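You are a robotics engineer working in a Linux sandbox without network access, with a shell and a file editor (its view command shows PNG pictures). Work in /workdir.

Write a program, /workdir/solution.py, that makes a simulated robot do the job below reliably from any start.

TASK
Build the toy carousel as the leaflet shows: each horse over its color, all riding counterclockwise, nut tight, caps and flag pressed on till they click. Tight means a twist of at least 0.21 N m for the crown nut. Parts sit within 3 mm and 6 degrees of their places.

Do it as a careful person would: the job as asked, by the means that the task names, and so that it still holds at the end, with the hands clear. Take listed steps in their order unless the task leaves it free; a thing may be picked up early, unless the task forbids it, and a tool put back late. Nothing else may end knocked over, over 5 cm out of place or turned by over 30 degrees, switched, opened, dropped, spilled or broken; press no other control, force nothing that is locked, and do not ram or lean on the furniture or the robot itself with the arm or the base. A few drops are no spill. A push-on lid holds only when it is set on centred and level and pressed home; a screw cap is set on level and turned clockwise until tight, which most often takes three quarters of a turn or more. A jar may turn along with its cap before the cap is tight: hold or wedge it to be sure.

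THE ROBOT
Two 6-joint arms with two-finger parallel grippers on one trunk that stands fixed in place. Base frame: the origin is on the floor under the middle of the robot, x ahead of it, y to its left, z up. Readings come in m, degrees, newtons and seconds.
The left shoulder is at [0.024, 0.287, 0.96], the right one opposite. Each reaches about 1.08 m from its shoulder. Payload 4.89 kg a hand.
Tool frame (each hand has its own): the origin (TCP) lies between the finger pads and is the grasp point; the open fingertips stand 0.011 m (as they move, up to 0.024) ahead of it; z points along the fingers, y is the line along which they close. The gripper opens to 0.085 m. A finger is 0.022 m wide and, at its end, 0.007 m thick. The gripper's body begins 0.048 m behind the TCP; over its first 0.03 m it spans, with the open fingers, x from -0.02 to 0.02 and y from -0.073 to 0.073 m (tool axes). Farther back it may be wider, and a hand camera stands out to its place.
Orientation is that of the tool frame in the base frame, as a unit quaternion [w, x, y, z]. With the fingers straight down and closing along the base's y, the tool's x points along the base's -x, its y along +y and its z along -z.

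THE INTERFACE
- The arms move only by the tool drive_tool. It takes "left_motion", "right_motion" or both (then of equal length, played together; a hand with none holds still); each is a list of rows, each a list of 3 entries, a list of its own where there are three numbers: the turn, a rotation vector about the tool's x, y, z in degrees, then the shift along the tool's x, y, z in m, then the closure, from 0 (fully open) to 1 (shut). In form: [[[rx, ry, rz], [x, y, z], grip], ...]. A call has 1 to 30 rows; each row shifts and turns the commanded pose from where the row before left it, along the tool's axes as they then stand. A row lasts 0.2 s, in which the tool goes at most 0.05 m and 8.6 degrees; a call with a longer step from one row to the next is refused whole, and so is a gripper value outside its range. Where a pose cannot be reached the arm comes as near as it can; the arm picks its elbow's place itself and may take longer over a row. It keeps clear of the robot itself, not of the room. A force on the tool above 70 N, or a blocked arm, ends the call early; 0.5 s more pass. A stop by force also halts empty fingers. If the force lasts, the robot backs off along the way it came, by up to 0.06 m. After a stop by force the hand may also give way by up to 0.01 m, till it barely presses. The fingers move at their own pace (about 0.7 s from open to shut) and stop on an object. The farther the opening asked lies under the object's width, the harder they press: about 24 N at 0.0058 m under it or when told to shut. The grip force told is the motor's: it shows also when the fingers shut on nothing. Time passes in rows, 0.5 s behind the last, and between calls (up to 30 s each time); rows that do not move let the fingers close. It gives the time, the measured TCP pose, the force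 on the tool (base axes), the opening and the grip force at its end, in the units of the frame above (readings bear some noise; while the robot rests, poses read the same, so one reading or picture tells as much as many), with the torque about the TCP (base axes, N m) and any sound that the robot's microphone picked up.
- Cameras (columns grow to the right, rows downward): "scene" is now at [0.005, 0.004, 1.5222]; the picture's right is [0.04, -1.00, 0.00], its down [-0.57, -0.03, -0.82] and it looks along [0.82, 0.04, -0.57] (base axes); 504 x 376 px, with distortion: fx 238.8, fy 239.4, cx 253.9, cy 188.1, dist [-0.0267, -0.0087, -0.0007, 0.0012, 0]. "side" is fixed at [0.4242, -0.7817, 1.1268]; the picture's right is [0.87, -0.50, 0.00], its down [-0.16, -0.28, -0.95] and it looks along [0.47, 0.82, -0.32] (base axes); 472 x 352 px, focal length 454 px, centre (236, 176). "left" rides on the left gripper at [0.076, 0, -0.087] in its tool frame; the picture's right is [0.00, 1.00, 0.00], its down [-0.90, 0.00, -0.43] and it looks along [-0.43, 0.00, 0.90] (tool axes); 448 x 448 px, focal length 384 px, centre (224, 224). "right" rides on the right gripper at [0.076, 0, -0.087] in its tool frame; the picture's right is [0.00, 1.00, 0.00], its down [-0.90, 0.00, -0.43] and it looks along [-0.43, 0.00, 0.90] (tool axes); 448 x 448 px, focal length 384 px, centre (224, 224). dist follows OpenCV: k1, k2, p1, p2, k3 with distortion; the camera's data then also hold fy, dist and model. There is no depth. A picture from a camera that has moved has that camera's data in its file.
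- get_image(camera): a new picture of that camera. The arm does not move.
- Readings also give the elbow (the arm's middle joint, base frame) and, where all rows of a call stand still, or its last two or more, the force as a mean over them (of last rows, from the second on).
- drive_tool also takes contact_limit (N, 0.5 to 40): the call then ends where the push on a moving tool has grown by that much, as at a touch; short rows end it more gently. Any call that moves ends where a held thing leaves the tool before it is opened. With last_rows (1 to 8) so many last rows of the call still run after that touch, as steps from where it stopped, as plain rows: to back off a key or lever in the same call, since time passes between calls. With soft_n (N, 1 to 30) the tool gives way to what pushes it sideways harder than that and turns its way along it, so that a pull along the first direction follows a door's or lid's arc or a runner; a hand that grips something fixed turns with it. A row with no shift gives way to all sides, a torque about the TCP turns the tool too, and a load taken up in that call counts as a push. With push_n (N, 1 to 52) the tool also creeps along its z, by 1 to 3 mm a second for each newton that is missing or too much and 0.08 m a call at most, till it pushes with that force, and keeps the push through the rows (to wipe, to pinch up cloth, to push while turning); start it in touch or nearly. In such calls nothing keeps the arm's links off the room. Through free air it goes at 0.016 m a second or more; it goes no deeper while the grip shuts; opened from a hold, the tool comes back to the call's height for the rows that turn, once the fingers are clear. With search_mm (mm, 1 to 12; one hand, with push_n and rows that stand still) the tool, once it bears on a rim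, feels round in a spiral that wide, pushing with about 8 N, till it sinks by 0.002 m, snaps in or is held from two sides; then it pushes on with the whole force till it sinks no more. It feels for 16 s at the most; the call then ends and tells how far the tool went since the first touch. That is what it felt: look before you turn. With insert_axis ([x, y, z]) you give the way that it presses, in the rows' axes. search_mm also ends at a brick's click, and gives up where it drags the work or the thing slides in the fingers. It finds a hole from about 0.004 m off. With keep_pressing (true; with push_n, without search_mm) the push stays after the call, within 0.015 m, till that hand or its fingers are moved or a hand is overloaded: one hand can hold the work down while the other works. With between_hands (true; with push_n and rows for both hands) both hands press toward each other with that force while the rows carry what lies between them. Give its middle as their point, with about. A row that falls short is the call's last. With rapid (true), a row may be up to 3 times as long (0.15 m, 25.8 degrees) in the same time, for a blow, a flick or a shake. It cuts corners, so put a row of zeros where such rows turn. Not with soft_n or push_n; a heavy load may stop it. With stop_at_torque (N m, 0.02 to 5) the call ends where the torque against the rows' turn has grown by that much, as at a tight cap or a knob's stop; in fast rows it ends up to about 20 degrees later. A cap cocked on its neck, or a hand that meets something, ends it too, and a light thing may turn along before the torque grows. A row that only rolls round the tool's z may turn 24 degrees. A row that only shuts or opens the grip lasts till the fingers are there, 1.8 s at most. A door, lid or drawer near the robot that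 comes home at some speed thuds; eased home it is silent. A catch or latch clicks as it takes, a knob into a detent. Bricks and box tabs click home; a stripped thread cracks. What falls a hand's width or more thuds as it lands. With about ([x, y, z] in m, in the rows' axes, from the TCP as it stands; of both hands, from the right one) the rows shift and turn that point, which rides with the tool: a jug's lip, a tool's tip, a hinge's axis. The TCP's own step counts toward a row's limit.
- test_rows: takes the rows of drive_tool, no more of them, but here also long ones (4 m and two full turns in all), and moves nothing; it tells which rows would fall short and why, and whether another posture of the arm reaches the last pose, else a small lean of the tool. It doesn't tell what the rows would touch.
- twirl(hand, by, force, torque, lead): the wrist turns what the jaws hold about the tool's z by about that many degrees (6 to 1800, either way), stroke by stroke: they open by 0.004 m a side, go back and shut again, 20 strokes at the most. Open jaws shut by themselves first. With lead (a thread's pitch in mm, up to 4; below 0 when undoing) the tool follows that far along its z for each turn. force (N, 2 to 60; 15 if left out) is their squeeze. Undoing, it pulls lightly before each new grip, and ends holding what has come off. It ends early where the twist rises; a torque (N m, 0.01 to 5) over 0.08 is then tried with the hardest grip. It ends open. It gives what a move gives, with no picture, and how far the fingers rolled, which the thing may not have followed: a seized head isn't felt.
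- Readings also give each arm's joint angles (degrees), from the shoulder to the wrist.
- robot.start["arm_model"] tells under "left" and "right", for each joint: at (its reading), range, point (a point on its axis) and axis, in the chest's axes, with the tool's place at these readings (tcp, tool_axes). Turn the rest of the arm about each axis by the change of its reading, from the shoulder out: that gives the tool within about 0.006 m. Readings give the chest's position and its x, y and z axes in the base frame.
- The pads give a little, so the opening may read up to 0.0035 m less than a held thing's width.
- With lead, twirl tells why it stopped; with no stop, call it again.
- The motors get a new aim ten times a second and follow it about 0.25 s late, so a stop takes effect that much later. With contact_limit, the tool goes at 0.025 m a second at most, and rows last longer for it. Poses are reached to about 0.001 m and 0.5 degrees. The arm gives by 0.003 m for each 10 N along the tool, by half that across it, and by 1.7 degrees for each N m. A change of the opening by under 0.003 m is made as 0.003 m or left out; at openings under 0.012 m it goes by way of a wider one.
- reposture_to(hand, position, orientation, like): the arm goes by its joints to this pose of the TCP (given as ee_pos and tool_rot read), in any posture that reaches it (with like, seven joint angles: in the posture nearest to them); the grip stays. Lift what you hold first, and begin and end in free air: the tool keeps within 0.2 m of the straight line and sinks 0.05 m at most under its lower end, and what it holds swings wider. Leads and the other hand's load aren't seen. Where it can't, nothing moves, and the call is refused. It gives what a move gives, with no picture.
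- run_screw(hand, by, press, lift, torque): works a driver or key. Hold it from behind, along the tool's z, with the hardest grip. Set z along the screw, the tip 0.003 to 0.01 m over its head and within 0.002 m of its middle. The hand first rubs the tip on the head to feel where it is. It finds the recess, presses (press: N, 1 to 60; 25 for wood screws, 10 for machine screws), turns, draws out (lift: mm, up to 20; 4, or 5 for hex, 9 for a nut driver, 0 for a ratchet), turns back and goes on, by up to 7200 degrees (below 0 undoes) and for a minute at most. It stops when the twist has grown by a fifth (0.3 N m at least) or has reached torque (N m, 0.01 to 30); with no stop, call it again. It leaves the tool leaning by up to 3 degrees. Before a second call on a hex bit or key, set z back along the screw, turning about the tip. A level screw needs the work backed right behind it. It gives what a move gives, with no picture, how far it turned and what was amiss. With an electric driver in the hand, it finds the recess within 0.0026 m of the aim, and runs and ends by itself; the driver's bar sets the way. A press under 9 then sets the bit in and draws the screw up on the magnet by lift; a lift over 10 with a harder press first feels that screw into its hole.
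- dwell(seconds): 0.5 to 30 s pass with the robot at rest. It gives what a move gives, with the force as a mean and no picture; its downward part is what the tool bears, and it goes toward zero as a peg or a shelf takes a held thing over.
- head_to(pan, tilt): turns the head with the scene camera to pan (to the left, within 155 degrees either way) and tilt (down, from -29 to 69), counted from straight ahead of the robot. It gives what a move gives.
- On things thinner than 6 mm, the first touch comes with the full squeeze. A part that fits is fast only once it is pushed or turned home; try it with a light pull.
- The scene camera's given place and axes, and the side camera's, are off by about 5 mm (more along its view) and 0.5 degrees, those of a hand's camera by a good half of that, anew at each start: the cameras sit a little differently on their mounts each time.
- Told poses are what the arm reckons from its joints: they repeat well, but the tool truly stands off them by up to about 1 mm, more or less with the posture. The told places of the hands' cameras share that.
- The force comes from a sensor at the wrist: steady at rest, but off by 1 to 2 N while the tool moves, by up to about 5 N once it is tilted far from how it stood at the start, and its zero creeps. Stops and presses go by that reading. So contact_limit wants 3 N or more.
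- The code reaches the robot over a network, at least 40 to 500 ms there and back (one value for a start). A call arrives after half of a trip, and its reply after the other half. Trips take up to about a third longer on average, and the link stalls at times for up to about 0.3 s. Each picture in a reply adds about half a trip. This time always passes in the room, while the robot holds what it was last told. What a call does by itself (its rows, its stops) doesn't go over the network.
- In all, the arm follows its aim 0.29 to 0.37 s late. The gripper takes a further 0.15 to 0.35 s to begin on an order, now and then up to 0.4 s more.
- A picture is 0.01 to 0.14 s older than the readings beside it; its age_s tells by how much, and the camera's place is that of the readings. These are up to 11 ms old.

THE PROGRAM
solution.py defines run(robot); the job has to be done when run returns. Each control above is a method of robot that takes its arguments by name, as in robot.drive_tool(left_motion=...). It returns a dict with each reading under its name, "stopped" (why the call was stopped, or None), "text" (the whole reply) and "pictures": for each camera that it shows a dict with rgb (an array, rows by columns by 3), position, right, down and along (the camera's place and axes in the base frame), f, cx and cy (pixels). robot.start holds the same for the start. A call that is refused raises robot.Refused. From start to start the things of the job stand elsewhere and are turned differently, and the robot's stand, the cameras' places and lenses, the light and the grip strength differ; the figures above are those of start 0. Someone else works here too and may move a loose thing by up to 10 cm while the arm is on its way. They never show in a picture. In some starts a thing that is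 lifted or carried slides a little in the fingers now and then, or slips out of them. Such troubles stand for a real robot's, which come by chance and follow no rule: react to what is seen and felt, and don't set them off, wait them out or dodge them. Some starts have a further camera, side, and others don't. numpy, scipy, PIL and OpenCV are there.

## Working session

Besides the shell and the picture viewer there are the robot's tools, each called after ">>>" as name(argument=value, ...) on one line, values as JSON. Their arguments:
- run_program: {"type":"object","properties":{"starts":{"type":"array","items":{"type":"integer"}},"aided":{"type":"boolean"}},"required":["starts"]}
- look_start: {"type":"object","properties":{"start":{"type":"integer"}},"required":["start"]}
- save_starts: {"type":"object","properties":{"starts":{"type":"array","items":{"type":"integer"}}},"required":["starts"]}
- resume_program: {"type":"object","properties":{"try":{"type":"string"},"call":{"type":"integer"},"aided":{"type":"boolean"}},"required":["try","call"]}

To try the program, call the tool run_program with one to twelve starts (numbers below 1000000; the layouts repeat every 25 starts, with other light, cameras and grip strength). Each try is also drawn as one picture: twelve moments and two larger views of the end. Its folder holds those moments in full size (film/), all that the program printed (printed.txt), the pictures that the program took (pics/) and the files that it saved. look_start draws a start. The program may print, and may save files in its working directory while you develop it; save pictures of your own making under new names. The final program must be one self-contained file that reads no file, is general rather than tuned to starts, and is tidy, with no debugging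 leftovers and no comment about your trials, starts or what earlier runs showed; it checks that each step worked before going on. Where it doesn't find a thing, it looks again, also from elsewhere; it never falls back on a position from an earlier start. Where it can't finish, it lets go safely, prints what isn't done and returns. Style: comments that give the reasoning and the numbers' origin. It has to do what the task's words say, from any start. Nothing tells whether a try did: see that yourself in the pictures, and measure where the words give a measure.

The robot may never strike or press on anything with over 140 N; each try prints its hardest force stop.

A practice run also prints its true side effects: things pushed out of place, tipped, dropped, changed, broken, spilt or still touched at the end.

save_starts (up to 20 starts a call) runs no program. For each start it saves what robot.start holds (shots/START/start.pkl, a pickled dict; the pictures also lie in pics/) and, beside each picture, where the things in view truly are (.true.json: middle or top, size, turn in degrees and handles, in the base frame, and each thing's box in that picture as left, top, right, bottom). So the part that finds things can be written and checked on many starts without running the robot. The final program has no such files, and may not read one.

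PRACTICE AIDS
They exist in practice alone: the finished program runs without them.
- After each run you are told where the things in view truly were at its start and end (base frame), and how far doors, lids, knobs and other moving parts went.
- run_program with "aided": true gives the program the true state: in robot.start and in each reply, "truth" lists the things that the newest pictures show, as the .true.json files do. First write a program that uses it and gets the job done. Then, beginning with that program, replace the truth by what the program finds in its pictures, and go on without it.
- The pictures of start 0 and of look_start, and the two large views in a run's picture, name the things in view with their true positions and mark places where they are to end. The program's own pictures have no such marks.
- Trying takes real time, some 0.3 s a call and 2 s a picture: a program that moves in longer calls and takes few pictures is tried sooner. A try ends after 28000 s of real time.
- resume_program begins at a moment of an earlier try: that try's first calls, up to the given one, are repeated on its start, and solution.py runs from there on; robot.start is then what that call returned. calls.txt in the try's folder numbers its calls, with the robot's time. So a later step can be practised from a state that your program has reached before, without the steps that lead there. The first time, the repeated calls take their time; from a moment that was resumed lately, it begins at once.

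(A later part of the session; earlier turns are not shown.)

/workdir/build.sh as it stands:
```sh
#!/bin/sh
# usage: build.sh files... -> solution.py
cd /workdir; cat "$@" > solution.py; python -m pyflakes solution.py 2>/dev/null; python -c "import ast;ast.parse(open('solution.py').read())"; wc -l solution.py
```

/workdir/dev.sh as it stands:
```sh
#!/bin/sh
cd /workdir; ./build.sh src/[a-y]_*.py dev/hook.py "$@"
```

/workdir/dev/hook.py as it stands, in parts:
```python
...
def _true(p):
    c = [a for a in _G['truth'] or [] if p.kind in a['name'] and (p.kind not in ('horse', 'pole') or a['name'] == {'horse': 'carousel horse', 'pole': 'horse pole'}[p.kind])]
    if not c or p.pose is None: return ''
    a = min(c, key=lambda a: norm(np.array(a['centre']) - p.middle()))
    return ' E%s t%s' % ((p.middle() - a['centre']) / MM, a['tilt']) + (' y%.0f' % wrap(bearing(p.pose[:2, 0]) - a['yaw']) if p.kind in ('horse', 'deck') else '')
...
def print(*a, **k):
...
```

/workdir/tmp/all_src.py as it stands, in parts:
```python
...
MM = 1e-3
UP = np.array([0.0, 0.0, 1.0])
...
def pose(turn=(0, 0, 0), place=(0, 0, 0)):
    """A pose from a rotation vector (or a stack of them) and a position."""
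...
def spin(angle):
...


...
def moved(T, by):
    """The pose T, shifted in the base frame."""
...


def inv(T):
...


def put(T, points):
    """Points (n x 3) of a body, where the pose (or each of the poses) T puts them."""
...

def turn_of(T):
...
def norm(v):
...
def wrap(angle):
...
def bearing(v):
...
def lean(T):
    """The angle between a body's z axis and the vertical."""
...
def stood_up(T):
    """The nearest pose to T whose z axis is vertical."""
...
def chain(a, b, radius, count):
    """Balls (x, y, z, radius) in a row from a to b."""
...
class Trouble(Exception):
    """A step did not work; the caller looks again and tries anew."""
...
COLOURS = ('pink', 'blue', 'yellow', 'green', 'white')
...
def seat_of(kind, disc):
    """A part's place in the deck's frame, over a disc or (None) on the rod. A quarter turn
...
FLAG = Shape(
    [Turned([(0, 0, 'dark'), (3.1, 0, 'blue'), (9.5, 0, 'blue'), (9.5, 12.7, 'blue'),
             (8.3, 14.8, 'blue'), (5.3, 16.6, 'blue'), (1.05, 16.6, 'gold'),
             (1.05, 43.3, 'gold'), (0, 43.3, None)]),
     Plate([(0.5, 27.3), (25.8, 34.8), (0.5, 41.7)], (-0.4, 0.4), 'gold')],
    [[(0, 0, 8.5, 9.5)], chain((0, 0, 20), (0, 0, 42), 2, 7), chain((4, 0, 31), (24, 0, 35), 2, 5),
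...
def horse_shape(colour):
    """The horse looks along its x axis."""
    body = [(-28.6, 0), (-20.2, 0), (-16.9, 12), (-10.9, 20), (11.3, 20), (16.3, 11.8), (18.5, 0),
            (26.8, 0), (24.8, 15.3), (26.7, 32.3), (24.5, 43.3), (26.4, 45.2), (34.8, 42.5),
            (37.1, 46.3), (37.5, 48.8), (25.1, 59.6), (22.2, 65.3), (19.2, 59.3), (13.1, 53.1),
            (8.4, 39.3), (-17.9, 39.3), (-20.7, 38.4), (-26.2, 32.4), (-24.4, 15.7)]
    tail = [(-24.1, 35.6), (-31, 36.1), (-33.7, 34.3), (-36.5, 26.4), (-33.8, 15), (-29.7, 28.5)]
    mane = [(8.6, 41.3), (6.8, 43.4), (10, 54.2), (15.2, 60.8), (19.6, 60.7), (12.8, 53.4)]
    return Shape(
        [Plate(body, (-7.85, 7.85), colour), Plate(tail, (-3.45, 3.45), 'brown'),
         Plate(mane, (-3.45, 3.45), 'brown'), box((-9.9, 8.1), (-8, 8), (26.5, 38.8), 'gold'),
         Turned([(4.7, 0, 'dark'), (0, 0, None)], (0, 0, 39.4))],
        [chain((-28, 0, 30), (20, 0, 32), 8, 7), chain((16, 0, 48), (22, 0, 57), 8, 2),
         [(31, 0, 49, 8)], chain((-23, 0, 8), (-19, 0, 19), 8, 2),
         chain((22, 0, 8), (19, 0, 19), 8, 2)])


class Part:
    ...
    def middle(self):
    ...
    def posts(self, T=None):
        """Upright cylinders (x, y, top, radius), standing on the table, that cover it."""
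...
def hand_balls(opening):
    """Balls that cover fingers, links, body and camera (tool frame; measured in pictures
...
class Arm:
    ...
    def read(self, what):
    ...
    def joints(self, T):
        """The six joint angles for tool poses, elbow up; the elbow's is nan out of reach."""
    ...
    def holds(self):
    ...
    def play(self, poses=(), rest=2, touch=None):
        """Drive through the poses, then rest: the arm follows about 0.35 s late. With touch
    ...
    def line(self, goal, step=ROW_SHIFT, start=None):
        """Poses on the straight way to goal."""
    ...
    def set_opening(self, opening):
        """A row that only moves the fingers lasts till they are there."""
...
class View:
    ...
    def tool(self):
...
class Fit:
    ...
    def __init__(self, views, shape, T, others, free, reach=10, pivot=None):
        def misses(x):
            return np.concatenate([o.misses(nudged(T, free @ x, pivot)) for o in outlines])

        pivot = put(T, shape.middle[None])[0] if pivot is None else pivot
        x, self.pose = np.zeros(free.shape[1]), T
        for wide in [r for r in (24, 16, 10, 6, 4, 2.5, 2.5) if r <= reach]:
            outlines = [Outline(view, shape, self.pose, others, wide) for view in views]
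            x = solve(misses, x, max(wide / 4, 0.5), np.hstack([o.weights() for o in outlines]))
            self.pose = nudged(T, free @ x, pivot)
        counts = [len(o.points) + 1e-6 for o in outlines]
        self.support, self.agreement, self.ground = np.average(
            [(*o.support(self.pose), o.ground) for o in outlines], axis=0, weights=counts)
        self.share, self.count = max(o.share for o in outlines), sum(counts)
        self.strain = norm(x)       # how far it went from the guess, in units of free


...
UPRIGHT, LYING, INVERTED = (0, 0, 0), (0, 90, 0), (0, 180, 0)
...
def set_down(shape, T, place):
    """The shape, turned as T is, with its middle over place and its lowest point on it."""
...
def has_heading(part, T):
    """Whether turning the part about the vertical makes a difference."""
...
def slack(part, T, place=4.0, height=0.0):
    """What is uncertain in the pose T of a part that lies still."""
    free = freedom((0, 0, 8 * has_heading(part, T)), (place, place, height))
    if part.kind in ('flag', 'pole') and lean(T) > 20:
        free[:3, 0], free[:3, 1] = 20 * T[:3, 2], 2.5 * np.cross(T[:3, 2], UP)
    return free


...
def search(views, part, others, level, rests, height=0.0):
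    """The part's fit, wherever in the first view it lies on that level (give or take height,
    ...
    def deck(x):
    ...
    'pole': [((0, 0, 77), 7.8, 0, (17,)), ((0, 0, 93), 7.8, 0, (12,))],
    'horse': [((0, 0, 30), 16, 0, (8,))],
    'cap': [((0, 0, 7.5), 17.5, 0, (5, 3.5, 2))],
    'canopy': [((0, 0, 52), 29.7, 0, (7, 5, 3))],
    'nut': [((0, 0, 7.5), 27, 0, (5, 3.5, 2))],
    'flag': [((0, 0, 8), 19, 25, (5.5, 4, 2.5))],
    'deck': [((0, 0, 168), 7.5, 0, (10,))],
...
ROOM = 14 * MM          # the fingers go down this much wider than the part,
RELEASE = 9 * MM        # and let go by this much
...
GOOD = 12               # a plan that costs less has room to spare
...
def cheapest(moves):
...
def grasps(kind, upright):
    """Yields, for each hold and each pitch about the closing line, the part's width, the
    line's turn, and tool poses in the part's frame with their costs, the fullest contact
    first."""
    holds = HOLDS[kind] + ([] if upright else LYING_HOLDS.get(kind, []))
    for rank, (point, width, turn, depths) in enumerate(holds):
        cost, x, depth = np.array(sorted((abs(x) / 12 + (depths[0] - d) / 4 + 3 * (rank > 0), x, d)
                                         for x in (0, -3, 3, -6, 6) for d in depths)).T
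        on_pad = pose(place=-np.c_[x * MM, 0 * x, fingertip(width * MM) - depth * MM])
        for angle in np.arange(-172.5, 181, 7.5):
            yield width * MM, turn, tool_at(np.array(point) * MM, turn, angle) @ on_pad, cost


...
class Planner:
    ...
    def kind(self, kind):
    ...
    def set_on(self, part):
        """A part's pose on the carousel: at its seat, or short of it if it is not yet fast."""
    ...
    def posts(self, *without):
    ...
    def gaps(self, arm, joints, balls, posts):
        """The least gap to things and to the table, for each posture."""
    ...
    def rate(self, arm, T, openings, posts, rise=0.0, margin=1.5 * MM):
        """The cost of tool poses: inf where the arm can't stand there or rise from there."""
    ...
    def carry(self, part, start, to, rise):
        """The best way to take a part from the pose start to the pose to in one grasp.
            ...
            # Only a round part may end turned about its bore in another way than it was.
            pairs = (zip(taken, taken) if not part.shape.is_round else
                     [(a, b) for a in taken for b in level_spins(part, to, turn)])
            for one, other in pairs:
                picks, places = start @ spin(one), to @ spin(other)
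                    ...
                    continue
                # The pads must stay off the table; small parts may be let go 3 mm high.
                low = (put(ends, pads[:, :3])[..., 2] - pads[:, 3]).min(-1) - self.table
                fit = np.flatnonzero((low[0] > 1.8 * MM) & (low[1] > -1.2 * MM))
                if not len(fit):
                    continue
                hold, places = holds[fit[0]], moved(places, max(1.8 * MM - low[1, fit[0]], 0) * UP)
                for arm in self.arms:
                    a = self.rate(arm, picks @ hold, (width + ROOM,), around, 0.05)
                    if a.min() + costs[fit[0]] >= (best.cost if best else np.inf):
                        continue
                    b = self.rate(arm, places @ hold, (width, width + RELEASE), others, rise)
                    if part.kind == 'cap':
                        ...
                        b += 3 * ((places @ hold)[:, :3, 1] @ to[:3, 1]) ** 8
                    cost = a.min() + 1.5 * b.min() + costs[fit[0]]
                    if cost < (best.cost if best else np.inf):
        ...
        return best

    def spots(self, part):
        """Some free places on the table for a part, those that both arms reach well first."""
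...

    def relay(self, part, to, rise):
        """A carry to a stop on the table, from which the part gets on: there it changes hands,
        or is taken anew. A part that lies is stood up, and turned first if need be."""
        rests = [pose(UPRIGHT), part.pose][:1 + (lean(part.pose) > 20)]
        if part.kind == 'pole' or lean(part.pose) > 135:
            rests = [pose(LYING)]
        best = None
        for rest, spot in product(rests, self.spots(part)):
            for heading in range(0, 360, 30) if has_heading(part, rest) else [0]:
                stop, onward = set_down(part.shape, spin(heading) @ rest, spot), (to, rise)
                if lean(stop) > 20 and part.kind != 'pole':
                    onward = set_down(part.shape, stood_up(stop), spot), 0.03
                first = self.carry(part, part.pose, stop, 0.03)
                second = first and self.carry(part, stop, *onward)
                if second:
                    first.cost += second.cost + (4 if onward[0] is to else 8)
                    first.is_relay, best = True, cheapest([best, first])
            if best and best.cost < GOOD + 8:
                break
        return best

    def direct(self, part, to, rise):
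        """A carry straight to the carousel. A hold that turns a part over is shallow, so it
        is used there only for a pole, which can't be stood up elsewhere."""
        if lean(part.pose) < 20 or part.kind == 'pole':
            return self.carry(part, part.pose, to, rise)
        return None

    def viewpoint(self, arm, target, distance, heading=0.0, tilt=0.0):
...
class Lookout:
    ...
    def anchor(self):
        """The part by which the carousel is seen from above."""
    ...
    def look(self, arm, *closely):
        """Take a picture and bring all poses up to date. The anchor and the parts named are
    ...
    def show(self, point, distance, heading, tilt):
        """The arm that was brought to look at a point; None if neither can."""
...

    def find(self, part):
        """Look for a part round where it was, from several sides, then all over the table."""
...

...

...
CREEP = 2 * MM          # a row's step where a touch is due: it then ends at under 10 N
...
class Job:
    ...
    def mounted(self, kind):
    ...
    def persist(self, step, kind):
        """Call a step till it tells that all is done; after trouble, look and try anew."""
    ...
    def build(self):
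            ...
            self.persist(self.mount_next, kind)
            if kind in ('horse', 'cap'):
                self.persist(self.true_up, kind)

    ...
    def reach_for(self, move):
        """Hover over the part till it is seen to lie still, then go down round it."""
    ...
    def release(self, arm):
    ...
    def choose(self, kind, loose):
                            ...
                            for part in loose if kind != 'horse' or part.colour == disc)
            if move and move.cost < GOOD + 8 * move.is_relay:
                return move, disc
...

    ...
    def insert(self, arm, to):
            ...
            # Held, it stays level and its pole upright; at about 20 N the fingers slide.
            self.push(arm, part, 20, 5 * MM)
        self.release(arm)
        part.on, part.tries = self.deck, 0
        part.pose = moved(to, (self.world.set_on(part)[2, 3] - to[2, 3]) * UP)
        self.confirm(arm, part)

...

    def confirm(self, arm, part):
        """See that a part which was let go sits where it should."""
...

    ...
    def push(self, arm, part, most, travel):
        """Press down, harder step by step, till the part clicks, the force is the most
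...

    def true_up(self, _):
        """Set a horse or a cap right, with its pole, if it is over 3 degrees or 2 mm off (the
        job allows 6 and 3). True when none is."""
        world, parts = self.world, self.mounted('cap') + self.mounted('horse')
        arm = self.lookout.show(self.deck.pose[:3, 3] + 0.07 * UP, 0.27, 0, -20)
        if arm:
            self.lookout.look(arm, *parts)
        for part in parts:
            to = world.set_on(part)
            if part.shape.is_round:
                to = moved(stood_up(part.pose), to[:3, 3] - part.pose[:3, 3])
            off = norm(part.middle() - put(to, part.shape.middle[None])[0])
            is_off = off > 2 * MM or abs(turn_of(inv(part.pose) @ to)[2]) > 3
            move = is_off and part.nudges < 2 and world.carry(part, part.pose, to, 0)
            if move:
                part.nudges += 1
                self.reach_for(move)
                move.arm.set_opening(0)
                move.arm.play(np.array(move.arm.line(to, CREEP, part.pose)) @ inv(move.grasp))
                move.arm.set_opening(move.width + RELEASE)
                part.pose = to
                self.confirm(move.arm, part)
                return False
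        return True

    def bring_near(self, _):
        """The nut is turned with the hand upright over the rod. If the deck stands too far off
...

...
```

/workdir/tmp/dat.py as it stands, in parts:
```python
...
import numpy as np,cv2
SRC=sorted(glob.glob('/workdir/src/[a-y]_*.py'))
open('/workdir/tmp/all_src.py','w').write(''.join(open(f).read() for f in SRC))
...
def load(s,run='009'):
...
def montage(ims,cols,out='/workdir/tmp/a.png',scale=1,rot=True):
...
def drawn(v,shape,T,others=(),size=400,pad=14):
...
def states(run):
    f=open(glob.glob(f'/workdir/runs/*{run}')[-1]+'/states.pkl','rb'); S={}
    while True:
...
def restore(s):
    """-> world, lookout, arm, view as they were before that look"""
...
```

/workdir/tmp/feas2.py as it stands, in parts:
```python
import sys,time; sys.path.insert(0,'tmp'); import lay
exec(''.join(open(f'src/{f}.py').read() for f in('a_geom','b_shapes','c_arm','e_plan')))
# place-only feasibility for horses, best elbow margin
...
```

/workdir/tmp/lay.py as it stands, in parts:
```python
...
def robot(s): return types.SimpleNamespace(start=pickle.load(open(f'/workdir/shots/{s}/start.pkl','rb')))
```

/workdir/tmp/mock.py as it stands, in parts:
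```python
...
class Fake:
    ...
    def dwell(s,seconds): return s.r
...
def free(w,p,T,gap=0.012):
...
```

```bash
cd /workdir/tmp; cat > fl4.py <<'E'
from dat import *
S=states('014_start28'); ims=[]
for n in (108,109,110,111,112,113):
    w,lo,arm,v=restore(S[n]); f=w.kind('flag')[0]; T=S[n+1]['parts'][14]['pose'] if n<112 else f.pose
    print(n,f.pose[:3,3]*1e3,'lean %.1f roll %.0f head %.0f'%(lean(f.pose),bearing(-f.pose[2,:2]),bearing(f.pose[:2,2])),'table %.1f'%(w.table*1e3),[(a['centre'],a['tilt']) for a in S[n]['truth'] if 'flag' in a['name']], v.tool[:3,3]*1e3)
    ims.append(drawn(v,FLAG,T,size=250,pad=40))
montage(ims,6)
for r in (27,28,29):
    T=pickle.load(open(f'/workdir/runs/014_start{r}/end_scene.pkl','rb'))+(pickle.load(open(f'/workdir/runs/014_start{r}/end_side.pkl','rb')) if glob.glob(f'/workdir/runs/014_start{r}/end_side.pkl') else [])
    print(r,sorted({(a['name'].split()[-1],tuple(a['centre'][:2]),a['tilt']) for a in T if 'horse' in a['name']}))
E
OMP_NUM_THREADS=1 python fl4.py; sed -n '503,512p' ../runs/014_start28/calls.txt | cut -c1-250; grep adjust ../runs/014_*/dev.txt
```

```text
108 [654.21 363.92 750.92] lean 90.3 roll -172 head 103 table 741.2 [] [651.57 371.07 828.62]
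109 [655.71 361.13 758.27] lean 92.7 roll -90 head 105 table 741.2 [] [653.38 369.47 836.25]
110 [655.45 360.92 758.68] lean 92.9 roll -87 head 104 table 741.2 [] [653.95 368.11 836.95]
111 [658.11 360.14 758.67] lean 93.6 roll -89 head 105 table 741.2 [] [656.08 365.76 836.95]
112 [664.17 365.69 752.35] lean 91.7 roll -132 head 104 table 741.2 [] [663.09 371.77 830.12]
113 [664.4 365.6 752.2] lean 91.4 roll -133 head 104 table 741.2 [] [645.45   4.35 790.56]
27 [('horse', (0.778, 0.022), 0), ('horse', (0.802, 0.102), 0), ('horse', (0.847, -0.026), 0), ('horse', (0.887, 0.105), 1), ('horse', (0.915, 0.024), 0), ('pole', (0.778, 0.022), 0), ('pole', (0.803, 0.103), 0), ('pole', (0.847, -0.027), 0), ('pole', (0.887, 0.105), 1), ('pole', (0.915, 0.024), 0)]
28 [('horse', (0.735, 0.073), 0), ('horse', (0.766, 0.152), 0), ('horse', (0.799, 0.018), 0), ('horse', (0.85, 0.146), 0), ('horse', (0.871, 0.063), 1), ('pole', (0.734, 0.073), 0), ('pole', (0.767, 0.152), 0), ('pole', (0.798, 0.018), 0), ('pole', (0.851, 0.145), 0), ('pole', (0.87, 0.062), 1)]
29 [('horse', (0.774, -0.005), 0), ('horse', (0.799, -0.085), 0), ('horse', (0.842, 0.045), 3), ('horse', (0.883, -0.088), 0), ('horse', (0.912, -0.008), 0), ('pole', (0.775, -0.004), 0), ('pole', (0.799, -0.086), 0), ('pole', (0.843, 0.044), 3), ('pole', (0.883, -0.088), 0), ('pole', (0.912, -0.008), 0)]
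503 1369.7 s drive_tool
504 1370.1 s get_image
505 1372.3 s drive_tool
506 1375.4 s drive_tool
507 1377.5 s drive_tool
508 1379.7 s drive_tool
509 1401.7 s drive_tool
510 1402.2 s get_image
511 1404.4 s drive_tool
512 1407.4 s drive_tool
../runs/014_start27/dev.txt:  20.5 adjust right [-0.1 -0.1  0. ] [-1.8 -0.   2.3] [847.2  44.4 739.5]  E[-0.8  0.4 -0.5] t0 y0
../runs/014_start27/dev.txt:  70.7 adjust left [ 0.1 -0.2  0.1] [-0.3  2.   1.7] [847.1  44.  739.7]  E[-0.9 -0.  -0.3] t0 y0
../runs/014_start28/dev.txt:  22.7 adjust right [ 0.1 -0.4 -0.2] [-3.3  0.6 -2.4] [807.6  88.4 739.8]  E[ 0.6 -0.6 -0.2] t0 y-0
../runs/014_start28/dev.txt:  81.2 adjust left [ 0.  -0.1 -0. ] [1.  0.2 1.8] [806.6  89.1 741.2]  E[-0.4  0.1  1.2] t0 y-0
../runs/014_start29/dev.txt:  30.1 adjust right [-0.2  0.1 -0. ] [1.3 1.6 0.4] [842.4 -28.3 740.4]  E[-0.6  0.7  0.4] t0 y0
../runs/014_start29/dev.txt:  74.9 adjust left [-0.1  0.1 -0. ] [ 3.8 -1.8 -2. ] [842.1 -28.1 739.5]  E[-0.9  0.9 -0.5] t0 y0
```

View /workdir/tmp/a.png

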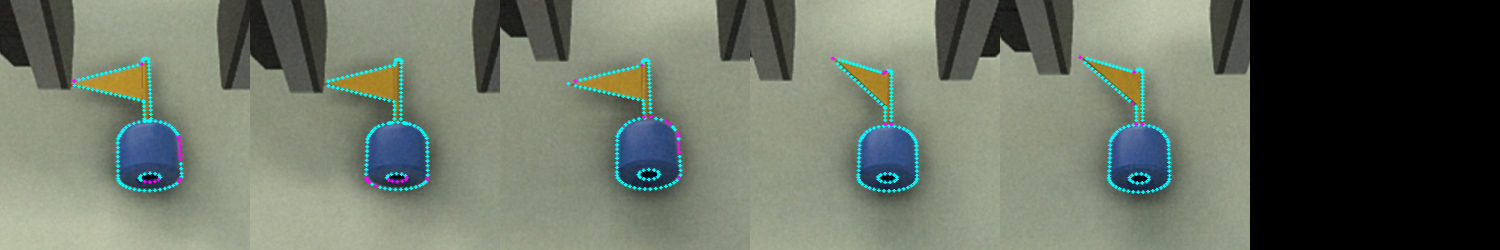

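```bash
cd /workdir/tmp; cat > tr3.py <<'E'
"""lean history of the five poles: tilt (direction of the horse's offset relative to its heading)"""
from dat import *
import re
for run in sys.argv[1:]:
    S=states(run); log=open(glob.glob(f'/workdir/runs/*{run}')[-1]+'/dev.txt').read().split('\n'); ctx={}; cur=''
    for l in log:
        m=re.search(r'(PLAN \S+ \S+ \S+|TRUE UP \w+|TIGHTEN|PRESS \S+)',l)
        if m: cur=m.group(1)
        m=re.search(r'look#(\d+)',l)
        if m: ctx[int(m.group(1))]=cur
    hist={c:[] for c in COLOURS}; D=None
    for n,s in S.items():
        for a in s['truth'] or []:
            if 'deck' in a['name']: D=moved(spin(a['yaw']),np.r_[a['centre'][:2],0.74])
        if D is None: continue
        for c in COLOURS:
            P=D@seat_of('horse',c); A=[a for a in s['truth'] or [] if norm(np.array(a['centre'][:2])-P[:2,3])<0.008 and a['centre'][2]<0.82]
            H=[a for a in A if a['name']=='carousel horse']
            if not A: continue
            a=(H or A)[0]; off=(np.array(a['centre'])-P[:3,3])@P[:3,:3]; y=wrap(a['yaw']-bearing(P[:2,0])) if H else 0
            k=(a['tilt'],round(y/4))
            if not hist[c] or hist[c][-1][0]!=k: hist[c].append((k,'#%d[%s] t%d%s'%(n,ctx.get(n,'').replace('PLAN ','')[:11],a['tilt'],'(%.0f,%.0f)'%tuple(off[:2]/MM)*(a['tilt']>1)+(' y%.0f'%y)*(abs(y)>2))))
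    print(run)
    for c in COLOURS: print('  ',c,' '.join(h[1] for h in hist[c][1:]))
E
OMP_NUM_THREADS=1 python tr3.py 014_start27 014_start28 014_start29
```

```text
Traceback (most recent call last):
  File "/workdir/tmp/tr3.py", line 22, in <module>
    if not hist[c] or hist[c][-1][0]!=k: hist[c].append((k,'#%d[%s] t%d%s'%(n,ctx.get(n,'').replace('PLAN ','')[:11],a['tilt'],'(%.0f,%.0f)'%tuple(off[:2]/MM)*(a['tilt']>1)+(' y%.0f'%y)*(abs(y)>2))))
                                                                                                                                                                             ~~~~~~~~~~~~^^~~~~~~~~~
TypeError: can't multiply sequence by non-int of type 'numpy.bool'
```

```bash
cd /workdir/tmp; sed -i 's/\*(abs(y)>2)/*int(abs(y)>2)/' tr3.py; OMP_NUM_THREADS=1 python tr3.py 014_start27 014_start28 014_start29
```

```text
014_start27
   pink 
   blue 
   yellow #46[yellow hors] t2(3,-0) #50[pink horse ] t3(3,-0) #67[cap yellow ] t1 y-14 #78[cap white r] t2(2,-1) y-27 #80[TRUE UP Fal] t1 y-26 #84[canopy None] t0 y-26 #89[TIGHTEN] t1 y-26
   green #53[green horse] t1 #56[white horse] t0 #60[TRUE UP Fal] t1 #63[cap blue ri] t0 #67[cap yellow ] t1 #70[cap pink ri] t0 #76[cap white r] t1 #78[cap white r] t0 #84[canopy None] t1 #87[nut None le] t0 #91[TIGHTEN] t1 #93[TIGHTEN] t0
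   white 
014_start28
   pink 
   blue #48[white horse] t1 #73[cap blue ri] t0
   yellow #41[yellow hors] t1 #48[white horse] t2(3,-1) #87[TRUE UP Fal] t0 #105[TIGHTEN] t1
   green #57[green horse] t2(3,-1) #79[cap pink ri] t3(4,0) #83[TRUE UP Fal] t1 #107[TIGHTEN] t0
   white 
014_start29
   pink #47[pink horse ] t1 #80[cap pink le] t2(3,-0) #86[TRUE UP Fal] t3(4,-0) #88[TRUE UP Fal] t0
   blue #44[blue horse ] t2(2,-0) #59[white horse] t0
   yellow #41[yellow hors] t2(3,1) #63[TRUE UP Fal] t1 #66[cap green r] t0
   green #66[cap green r] t0 y3
   white #57[white horse] t2(3,-1) #82[cap pink le] t3(4,-2) #84[TRUE UP Fal] t0 #86[TRUE UP Fal] t2(3,-1) #99[TIGHTEN] t3(4,-2)
```

```bash
cd /workdir/tmp; cat > q2.py <<'E'
from dat import *
ims=[]
for run,ns in (('014_start27',(63,67,70,73,76,77,78,80)),('014_start28',(80,84)),('014_start29',(66,81,85))):
  S=states(run)
  for n in ns:
    w,lo,arm,v=restore(S[n]); caps=[p for p in w.kind('cap') if p.on]; c=min(caps,key=lambda p:norm(p.pose[:2,3]-v.tool[:2,3])); h=[p for p in w.kind('horse') if p.disc==c.disc][0]
    R=h.pose[:3,:3].T@v.tool[:3,:3]; print(run,n,c.disc,arm.name,'closing dir in horse %.0f'%(bearing(R[:2,1])%180),'tool z in horse',R[:,2],'w %.1f'%(S[n]['width']*1e3))
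    if run[-2:]=='27' and n in(67,77,78,80): ims.append(v.rgb[60:330,90:360])
montage(ims,4,scale=1.3)
E
OMP_NUM_THREADS=1 python q2.py
```

```text
014_start27 63 blue right closing dir in horse 40 tool z in horse [ 0.17 -0.2  -0.96] w 26.7
014_start27 67 yellow left closing dir in horse 130 tool z in horse [-0.07 -0.09 -0.99] w 26.7
014_start27 70 pink right closing dir in horse 140 tool z in horse [ 0.17  0.21 -0.96] w 25.5
014_start27 73 green left closing dir in horse 140 tool z in horse [ 0.17  0.2  -0.97] w 26.7
014_start27 76 white right closing dir in horse 49 tool z in horse [-0.3   0.25 -0.92] w 26.7
014_start27 77 yellow left closing dir in horse 120 tool z in horse [-0.09 -0.06 -0.99] w 32.0
014_start27 78 yellow left closing dir in horse 120 tool z in horse [-0.07 -0.06 -1.  ] w 26.7
014_start27 80 yellow left closing dir in horse 120 tool z in horse [-0.07 -0.06 -1.  ] w 26.7
014_start28 80 green left closing dir in horse 90 tool z in horse [-0.13  0.01 -0.99] w 31.4
014_start28 84 yellow right closing dir in horse 90 tool z in horse [ 0.37  0.   -0.93] w 31.4
014_start29 66 green right closing dir in horse 40 tool z in horse [ 0.17 -0.2  -0.97] w 26.4
014_start29 81 white left closing dir in horse 70 tool z in horse [-0.14  0.05 -0.99] w 31.9
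014_start29 85 pink right closing dir in horse 70 tool z in horse [-0.15  0.04 -0.99] w 31.6
```

View /workdir/tmp/a.png

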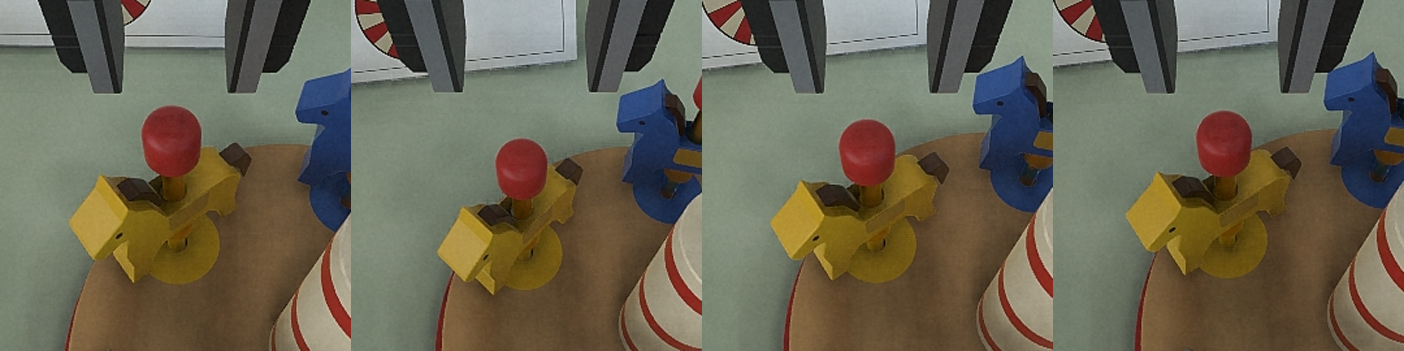

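```bash
cd /workdir; cat > tmp/ed.py <<'E'
def sub(f,a,b):
    f='/workdir/src/'+f+'.py'; s=open(f).read(); assert s.count(a)==1,(f,a,s.count(a)); open(f,'w').write(s.replace(a,b))
def between(f,a,b,new):
    f='/workdir/src/'+f+'.py'; s=open(f).read(); assert s.count(a)==1,(f,a,s.count(a)); i=s.index(a); j=s.index(b,i); open(f,'w').write(s[:i]+new+s[j:])
E
cd tmp; python - <<'E'
from ed import *
sub('d_sight',"pivot = put(T, shape.middle[None])[0] if pivot is None else pivot","pivot = put(T, shape.heart[None])[0] if pivot is None else pivot")
sub('d_sight',"""    if part.kind in ('flag', 'pole') and lean(T) > 20:
        free[:3, 0], free[:3, 1] = 20 * T[:3, 2], 2.5 * np.cross(T[:3, 2], UP)
""","""    if part.kind == 'flag' and lean(T) > 20:
        free[:3, 0] = 20 * T[:3, 2]                     # it rolls
    if part.kind == 'pole' and lean(T) > 20:
        free[:3, 1] = 2.5 * np.cross(T[:3, 2], UP)      # it seesaws on its collar
""")
sub('b_shapes',"chain((16, 0, 48), (22, 0, 57), 8, 2),","chain((16, 0, 50), (22, 0, 60), 8, 2),")
sub('e_plan',"""    'horse': [((0, 0, 30), 16, 0, (8,))],
    'cap': [((0, 0, 7.5), 17.5, 0, (5, 3.5, 2))],""","""    'horse': [((x, 0, 30), 16, 0, (8,)) for x in (0, -21, 21)],
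    'cap': [((0, 0, 8), 17.5, 0, (4, 2.5))],""")
sub('e_plan',"""                # The pads must stay off the table; small parts may be let go 3 mm high.
                low = (put(ends, pads[:, :3])[..., 2] - pads[:, 3]).min(-1) - self.table
                fit = np.flatnonzero((low[0] > 1.8 * MM) & (low[1] > -1.2 * MM))
                if not len(fit):
                    continue
                hold, places = holds[fit[0]], moved(places, max(1.8 * MM - low[1, fit[0]], 0) * UP)
                for arm in self.arms:
                    a = self.rate(arm, picks @ hold, (width + ROOM,), around, 0.05)
                    if a.min() + costs[fit[0]] >= (best.cost if best else np.inf):
                        continue
""","""                # The pads must stay off the table, so a part may be let go up to 4 mm high.
                lack = 1.5 * MM + self.table - (put(ends, pads[:, :3])[..., 2] - pads[:, 3]).min(-1)
                high = np.maximum(lack[1], 0)
                own = np.where((lack[0] < 0) & (high < 4 * MM), costs + high / (3 * MM), np.inf)
                hold, places = holds[own.argmin()], moved(places, high[own.argmin()] * UP)
                for arm in self.arms if own.min() < (best.cost if best else np.inf) else ():
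                    a = self.rate(arm, picks @ hold, (width + ROOM,), around, 0.05)
                    if a.min() + own.min() >= (best.cost if best else np.inf):
                        continue
""")
sub('e_plan',"cost = a.min() + 1.5 * b.min() + costs[fit[0]]","cost = a.min() + 1.5 * b.min() + own.min()")
sub('e_plan',"""line's turn, and tool poses in the part's frame with their costs, the fullest contact
    first.\"\"\"""","""line's turn, and tool poses in the part's frame with their costs.\"\"\"""")
sub('e_plan',"""        cost, x, depth = np.array(sorted((abs(x) / 12 + (depths[0] - d) / 4 + 3 * (rank > 0), x, d)
                                         for x in (0, -3, 3, -6, 6) for d in depths)).T
""","""        x, depth = np.array(list(product((0, -3, 3, -6, 6), depths))).T
        cost = abs(x) / 12 + (depths[0] - depth) / 4 + 3 * (rank > 0)
""")
between('e_plan',"    def relay(self","    def direct(self",'''    def relay(self, part, to, rise):
        """A carry to a stop on the table, from which the part gets on: there it changes hands,
        or is taken anew. A part that lies is stood up, and turned first if need be."""
        if part.kind == 'pole' or lean(part.pose) > 135:
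            return self.stopover(part, pose(LYING), to, rise)
        move = self.stopover(part, pose(UPRIGHT), to, rise)
        if move is None and lean(part.pose) > 20:
            move = self.stopover(part, part.pose, to, rise)
        return move

    def stopover(self, part, rest, to, rise):
        """The best carry to a free spot where the part rests like that, at any heading."""
        best = None
        for spot in self.spots(part):
            for heading in range(0, 360, 30) if has_heading(part, rest) else [0]:
                stop, onward = set_down(part.shape, spin(heading) @ rest, spot), (to, rise)
                if lean(stop) > 20 and part.kind != 'pole':
                    onward = set_down(part.shape, stood_up(stop), spot), 0.03
                first = self.carry(part, part.pose, stop, 0.03)
                second = first and self.carry(part, stop, *onward)
                if second:
                    first.cost += second.cost + 4
                    first.is_relay, best = True, cheapest([best, first])
            if best and best.cost < GOOD + 10:
                break
        return best

''')
sub('g_job',"move.cost < GOOD + 8 * move.is_relay","move.cost < GOOD + 10 * move.is_relay")
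sub('g_job',"""            if kind in ('horse', 'cap'):
                self.persist(self.true_up, kind)""","""            if kind == 'cap':
                self.persist(self.true_up, kind)""")
sub('g_job',"""            self.push(arm, part, 20, 5 * MM)
        self.release(arm)""","""            self.push(arm, part, 20, 5 * MM)
        if part.kind == 'horse':
            self.rock_back(arm, to)
        self.release(arm)""")
sub('g_job',"""    def confirm(self, arm, part):""",'''    def rock_back(self, arm, seat):
        """A horse is heavier in front and tips its pole forward as far as the hole lets it.
        Drawn back once, it levers the pole's foot to the front of the hole, and itself comes
        to the back of its play on the pole. Then both stay upright."""
        unloaded = moved(arm.aim, (arm.read('ee_pos')[2] - arm.aim[2, 3]) * UP)
        arm.play([moved(unloaded, -back * MM * seat[:3, 0])
                  for back in (0, 2, 3.5, 3.5, 3.5, 2.6, 1.7, 0.8)])

    def confirm(self, arm, part):''')
between('g_job',"    def true_up(self","    def bring_near",'''    def true_up(self, _):
        """Set those horses right that are turned by over 3 degrees, or lean so far that the
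        cap is over 2.5 mm off (the job allows 6 and 3). True when none is."""
        world, horses, done = self.world, self.mounted('horse'), True
        self.lookout.inspect(horses)
        for horse in horses:
            to = world.set_on(horse)
            is_off = abs(turn_of(inv(horse.pose) @ to)[2]) > 3 or lean(horse.pose) > 1.5
            move = is_off and horse.nudges < 4 and world.carry(horse, horse.pose, to, 0)
            if move:
                arm, done = move.arm, False
                horse.nudges += 1
                self.reach_for(move)
                arm.set_opening(0)
                to = world.set_on(horse)
                arm.play(np.array(arm.line(to, CREEP, horse.pose)) @ inv(move.grasp))
                self.rock_back(arm, to)
                arm.set_opening(move.width + RELEASE)
                horse.pose = to
                self.confirm(arm, horse)
        return done

''')
sub('f_look',"""    def find(self, part):""",'''    def inspect(self, parts):
        """Measure parts on the deck, from as many sides as it takes to see each one well."""
        parts = sorted(parts, key=lambda part: -part.pose[0, 3])
        for heading, tilt in ((0, 10), (50, 10), (-50, 10), (0, 0), (25, 25), (-25, 25)) * 2:
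            arm = parts and self.show(parts[0].middle(), 0.22, heading, tilt)
            if arm:
                fits = self.look(arm, *parts).fits
                if self.anchor().lost:
                    raise Trouble('the carousel is not where it was')
                parts = [part for part in parts if part not in fits
                         or fits[part].support < 0.6 or fits[part].share < 0.6]

    def find(self, part):''')
E
cat > q3.py <<'E'
from dat import *
for run,n in (('014_start27',95),('014_start28',107),('014_start29',105)):
    S=states(run); w,lo,arm,v=restore(S[n]); w.bare[(w.cells[...,0]>0.56)&(w.cells[...,0]<1.05)&(abs(w.cells[...,1])<0.55)]=True
    f=w.kind('flag')[0]; t=time.process_time(); m=w.relay(f,w.deck.pose@seat_of('flag',None),0.029)
    print(run,'%.1fs'%(time.process_time()-t),m.cost,m.arm.name,'to',m.to[:3,3]*1e3,lean(m.to),'tilts',180-lean(f.pose@inv(m.grasp)),180-lean(m.to@inv(m.grasp)),inv(m.grasp)[:3,3]*1e3)
    w.canopy.on=None; w.canopy.pose=None; w.kind('nut')[0].pose=None
    for h in w.kind('horse'):
        m=w.carry(h,h.pose,w.set_on(h),0); print('   ',h.name,m and (m.arm.name,round(m.cost,1),round(180-lean(h.pose@inv(m.grasp))),put(inv(m.grasp),np.array([[0,0,0.016]]))[0]*1e3))
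E
OMP_NUM_THREADS=1 python q3.py; grep -n "look#95 \|look#107 \|look#105 " ../runs/014_*/dev.txt | cut -c1-90;  grep -m1 -B1 "PLAN flag" ../runs/014_*/dev.txt | cut -c1-90
```

```text
014_start27 21.6s 12.629549456267574 left to [646.24  18.27 749.27] 90.49170966823878 tilts 0.49170966823805884 0.4917096682387978 [ 8.14 16.39  8.  ]
    pink horse ('right', np.float64(4.8), 7, array([-20.99,   0.  ,  29.91]))
    blue horse ('right', np.float64(11.1), 15, array([-20.98,   0.  ,  29.91]))
    yellow horse ('left', np.float64(6.0), 10, array([20.99, -0.  , 29.91]))
    green horse ('left', np.float64(5.3), 7, array([-20.99,   0.  ,  29.91]))
    white horse ('left', np.float64(5.4), 8, array([-20.99,   0.  ,  29.91]))
014_start28 20.7s 12.097571212726216 left to [638.89 -64.86 750.69] 90.2975163097764 tilts 0.29751630977634136 0.2975163097751192 [18.11  2.64  8.  ]
    pink horse ('left', np.float64(4.8), 7, array([-20.99,   0.  ,  29.91]))
    blue horse ('left', np.float64(4.7), 7, array([-20.99,   0.  ,  29.91]))
    yellow horse ('left', np.float64(4.8), 6, array([-20.99,   0.  ,  29.91]))
    green horse ('left', np.float64(5.3), 6, array([-20.99,   0.  ,  29.91]))
    white horse ('left', np.float64(5.5), 7, array([20.99, -0.  , 29.91]))
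014_start29 7.1s 12.70771194095154 right to [665.18 -22.54 749.91] 90.14624928253708 tilts 7.353750717462873 7.35375071746293 [-0.9  18.12  5.61]
    pink horse ('right', np.float64(5.2), 8, array([20.99, -0.  , 29.91]))
    blue horse ('right', np.float64(5.2), 8, array([-20.99,   0.  ,  29.91]))
    yellow horse ('right', np.float64(4.7), 7, array([-20.99,   0.  ,  29.91]))
    green horse ('left', np.float64(6.6), 15, array([20.98, -0.  , 29.91]))
    white horse ('left', np.float64(5.3), 8, array([20.99, -0.  , 29.91]))
../runs/014_start27/dev.txt:210:1102.2   look#95 l c434 0.3s canopy s0.89 h0.84 n102 d[0. 
../runs/014_start27/dev.txt:237:1323.0   look#105 r c488 0.2s flag s0.98 h1.00 n129 d[0.1 
../runs/014_start27/dev.txt:243:1368.3   look#107 r c500 0.2s flag s0.99 h1.00 n129 d[-0.2
../runs/014_start28/dev.txt:208:1064.5   look#95 l c441 0.3s *canopy s0.90 h0.46 n63 d[-0.
../runs/014_start28/dev.txt:236:1307.5   look#105 l c490 0.3s canopy s0.98 h0.84 n106 d[-0
../runs/014_start28/dev.txt:241:1335.6   look#107 l c498 0.3s canopy s1.00 h0.84 n107 d[ 0
../runs/014_start29/dev.txt:210: 998.5   look#95 l c449 0.3s canopy s0.88 h0.80 n109 d[-0.
../runs/014_start29/dev.txt:235:1247.7   look#105 r c492 0.2s *flag s0.95 h0.83 n96 d[ 0.2
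../runs/014_start29/dev.txt:241:1302.3   look#107 l c504 0.1s *flag s0.92 h0.85 n92 d[ 0.3
../runs/014_start27/dev.txt-1102.2   look#95 l c434 0.3s canopy s0.89 h0.84 n102 d[0.  0.1
../runs/014_start27/dev.txt:1102.2 PLAN flag None left cost 15.8 relay tilt 0/0 24.8s
--
../runs/014_start28/dev.txt-1335.6   look#107 l c498 0.3s canopy s1.00 h0.84 n107 d[ 0.2 -
../runs/014_start28/dev.txt:1335.6 PLAN flag None left cost 15.2 relay tilt 0/0 22.4s
--
../runs/014_start29/dev.txt-1224.9   look#103 r c483 0.3s canopy s0.87 h0.83 n105 d[ 0.1 -
../runs/014_start29/dev.txt:1224.9 PLAN flag None right cost 15.7 relay tilt 1/1 7.3s
```

```bash
cd /workdir/tmp; cat > q3.py <<'E'
from dat import *
S=states('014_start27'); w,lo,arm,v=restore(S[95]); w.bare[(w.cells[...,0]>0.56)&(w.cells[...,0]<1.05)&(abs(w.cells[...,1])<0.55)]=True
f=w.kind('flag')[0]; to=w.deck.pose@seat_of('flag',None)
for h in range(0,360,60):
    stop=set_down(FLAG,spin(h),w.spots(f)[0]); a=w.carry(f,f.pose,stop,0.03); b=w.carry(f,stop,to,0.029); print(h,a and (a.cost,180-lean(f.pose@inv(a.grasp)),a.to[2,3]-w.table),b and b.cost)
for width,turn,holds,costs in list(grasps('flag',True))[20:28]:
  for s in (0,180):
    T=to@spin(s)@holds[:1]; print(round(180-lean(T[0])),s,[ (a.joints(T)[0].round(),a.joints(moved(T,0.029*UP))[0,2].round(),w.rate(a,T,(0.019,0.028),w.posts(f),0.029)) for a in w.arms[:1]], w.gaps(w.arms[0],w.arms[0].joints(T),hand_balls(0.019),w.posts(f))[0]*1e3)
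print(w.deck.posts()[-3:], w.kind('nut')[0].posts())
E
OMP_NUM_THREADS=1 python q3.py
```

```text
0 None None
60 (np.float64(9.431017695815077), np.float64(37.99170966823877), np.float64(5.913824504955034e-05)) None
120 (np.float64(9.56289506537777), np.float64(37.99170966823877), np.float64(5.913824504955034e-05)) None
180 (np.float64(9.332291621353054), np.float64(37.99170966823877), np.float64(5.913824504955034e-05)) None
240 (np.float64(12.310587243784825), np.float64(37.99170966823877), np.float64(5.913824504955034e-05)) None
300 None None
23 0 [(array([13., nan, nan, nan, 76., 36.]), np.float64(nan), array([inf]))] [30.]
23 180 [(array([  22.,   49.,   53.,  118.,  106., -135.]), np.float64(51.0), array([inf]))] [-1.48]
15 0 [(array([14., nan, nan, nan, 81., 38.]), np.float64(nan), array([inf]))] [30.]
15 180 [(array([  20.,   51.,   46.,  108.,  101., -135.]), np.float64(43.0), array([inf]))] [-0.59]
8 0 [(array([15., nan, nan, nan, 85., 41.]), np.float64(nan), array([inf]))] [30.]
8 180 [(array([  18.,   55.,   37.,   98.,   95., -136.]), np.float64(33.0), array([inf]))] [0.35]
0 0 [(array([17., 60., 25., 86., 90., 42.]), np.float64(19.0), array([inf]))] [1.18]
0 180 [(array([  17.,   60.,   25.,   86.,   90., -138.]), np.float64(19.0), array([inf]))] [1.18]
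8 0 [(array([18., 55., 37., 98., 95., 44.]), np.float64(33.0), array([inf]))] [0.35]
8 180 [(array([  15.,   nan,   nan,   nan,   85., -139.]), np.float64(nan), array([inf]))] [30.]
15 0 [(array([ 20.,  51.,  46., 108., 101.,  45.]), np.float64(43.0), array([inf]))] [-0.59]
15 180 [(array([  14.,   nan,   nan,   nan,   81., -142.]), np.float64(nan), array([inf]))] [30.]
23 0 [(array([ 22.,  49.,  53., 118., 106.,  45.]), np.float64(51.0), array([inf]))] [-1.48]
23 180 [(array([  13.,   nan,   nan,   nan,   76., -144.]), np.float64(nan), array([inf]))] [30.]
30 0 [(array([ 23.,  48.,  59., 128., 112.,  45.]), np.float64(57.0), array([inf]))] [-2.3]
30 180 [(array([  11.,   nan,   nan,   nan,   72., -147.]), np.float64(nan), array([inf]))] [30.]
[[0.85 0.04 0.75 0.1 ]
 [0.85 0.04 0.75 0.1 ]
 [0.85 0.04 0.75 0.11]] [[0.85 0.04 0.93 0.01]]
```

```bash
cd /workdir/tmp; python - <<'E'
from ed import *
sub('e_plan',"19, 25, (5.5, 4, 2.5))]","19, 25, (4, 2.5))]")
sub('e_plan',"""                # The pads must stay off the table, so a part may be let go up to 4 mm high.
                lack = 1.5 * MM + self.table - (put(ends, pads[:, :3])[..., 2] - pads[:, 3]).min(-1)
""","""                # The pads keep off what the part rests on, so it may be let go up to 4 mm high.
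                lack = floors[:, None] - (put(ends, pads[:, :3])[..., 2] - pads[:, 3]).min(-1)
""")
sub('e_plan',"""        best = None
        for width, turn""","""        floors = np.maximum(put(np.array([start, to]), part.shape.corners)[..., 2].min(1),
                            self.table) + 1.5 * MM
        best = None
        for width, turn""")
E
cat > ../dev/resume.py <<'E'


# ---- DEV: go on from a saved state ----
def _load_states(run):
    f = open(f'/workdir/runs/{run}/states.pkl', 'rb'); S = {}
    while True:
        try: s = pickle.load(f)
        except Exception: return S
        S[s['n']] = s
_run2 = run
def run(robot):
    name, n = open('/workdir/dev/resume.txt').read().split(); n = int(n); S = _load_states(name)
    first = pickle.load(open(f'/workdir/shots/{int(name.split("start")[1]) % 25}/start.pkl', 'rb'))
    robot.start.setdefault('arm_model', first['arm_model'])
    if 'left_ee_pos' not in robot.start: robot.start.update({k: v for k, v in robot.dwell(seconds=0.5).items() if k != 'pictures'})
    def survey(self):
        w = self.world; s = S[n + 1]; w.table = s['table']
        for arm in w.arms: arm.eye.__dict__.update([S[k] for k in S if k <= n and S[k]['arm'] == arm.name][-1]['eye'])
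        for p, d in zip(w.parts, s['parts']):
            p.__dict__.update(d); p.on = None if d['on'] is None else w.parts[d['on']]
        w.bare[(w.cells[..., 0] > 0.6) & (w.cells[..., 0] < 1.0) & (abs(w.cells[..., 1]) < 0.45)] = True
    Lookout.survey = survey
    for step in ('true_up', 'bring_near'):
        def guard(self, kind, f=getattr(Job, step)): return True if self.world.canopy.on else f(self, kind)
        setattr(Job, step, guard)
    _run2(robot)
E
cat > q3.py <<'E'
from dat import *
for run,n in (('014_start27',96),('014_start28',108),('014_start29',104)):
    S=states(run); w,lo,arm,v=restore(S[n]); w.bare[(w.cells[...,0]>0.56)&(w.cells[...,0]<1.05)&(abs(w.cells[...,1])<0.55)]=True
    f=w.kind('flag')[0]; t=time.process_time(); m=w.relay(f,w.deck.pose@seat_of('flag',None),0.029)
    print(run,'%.1fs'%(time.process_time()-t),m.cost,m.arm.name,'to',m.to[:3,3]*1e3,lean(m.to),'tilts',180-lean(f.pose@inv(m.grasp)),180-lean(m.to@inv(m.grasp)),inv(m.grasp)[:3,3]*1e3)
E
OMP_NUM_THREADS=1 python q3.py; cd ..; echo "014_start27 95" > dev/resume.txt; ./dev.sh dev/resume.py; sed -n '433,436p' runs/014_start27/calls.txt
```

```text
014_start27 3.3s 18.104304508288372 right to [667.06   4.08 742.13] 0.0 tilts 37.99170966823877 52.499999999999986 [ 7.52 15.13 20.97]
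014_start28 2.3s 16.666364163355034 left to [667.06  -4.07 743.87] 0.0 tilts 52.797516309776384 37.50000000000003 [15.19  2.21 23.07]
014_start29 6.2s 12.429068245571877 left to [653.84  22.3  750.01] 90.67458453240772 tilts 0.6745845324081188 0.6745845324065272 [ 1.29 19.76  8.  ]
2160 solution.py
433 1102.2 s drive_tool
434 1102.4 s get_image
435 1128.8 s drive_tool
436 1130.2 s drive_tool
```

>>> resume_program(try="runs/014_start27", call=434, aided=true)

```text
start 27: the program ran to its end; ended at 1250 s after 62 calls; force stops 0; side effects: none; picture: runs/015_start27/film.png
truly, at the start (base frame, m): carousel deck middle [0.848, 0.044, 0.843], turned 0.0 degrees; center column middle [0.651, 0.036, 0.792], turned 39.0 degrees; horse pole middle [0.928, -0.14, 0.799], turned 179.0 degrees; carousel horse middle [0.704, -0.144, 0.772], turned -106.0 degrees; horse pole middle [0.927, -0.188, 0.799], turned 179.0 degrees; carousel horse middle [0.808, -0.132, 0.772], turned -96.0 degrees; horse pole middle [0.926, -0.236, 0.799], turned 179.0 degrees; carousel horse middle [0.738, -0.263, 0.772], turned 76.0 degrees; horse pole middle [0.925, -0.284, 0.799], turned 179.0 degrees; carousel horse middle [0.803, -0.35, 0.772], turned -81.0 degrees; horse pole middle [0.924, -0.332, 0.799], turned 179.0 degrees; carousel horse middle [0.864, -0.293, 0.772], turned 69.0 degrees; striped canopy middle [0.827, 0.373, 0.768], turned 115.0 degrees; pole cap middle [0.652, -0.055, 0.748], turned -124.0 degrees; pole cap middle [0.636, -0.338, 0.748], turned -84.0 degrees; pole cap middle [0.989, -0.095, 0.748], turned 178.0 degrees
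truly, at the end (base frame, m): carousel deck middle [0.846, 0.045, 0.843], turned 1.0 degrees; center column middle [0.846, 0.045, 0.822], turned 35.0 degrees; carousel horse middle [0.847, -0.026, 0.816], turned 1.0 degrees; horse pole middle [0.778, 0.022, 0.804], turned -151.0 degrees; carousel horse middle [0.915, 0.024, 0.816], turned 73.0 degrees; horse pole middle [0.847, -0.027, 0.804], turned -149.0 degrees; carousel horse middle [0.802, 0.102, 0.816], turned -142.0 degrees; horse pole middle [0.915, 0.024, 0.804], turned -168.0 degrees; carousel horse middle [0.778, 0.022, 0.816], turned -71.0 degrees; striped canopy middle [0.846, 0.045, 0.892], turned 85.0 degrees; pole cap middle [0.848, -0.027, 0.857], turned 4.0 degrees; crown nut middle [0.846, 0.045, 0.926], turned 20.0 degrees; carousel flag middle [0.855, 0.044, 0.958], turned -5.0 degrees
```

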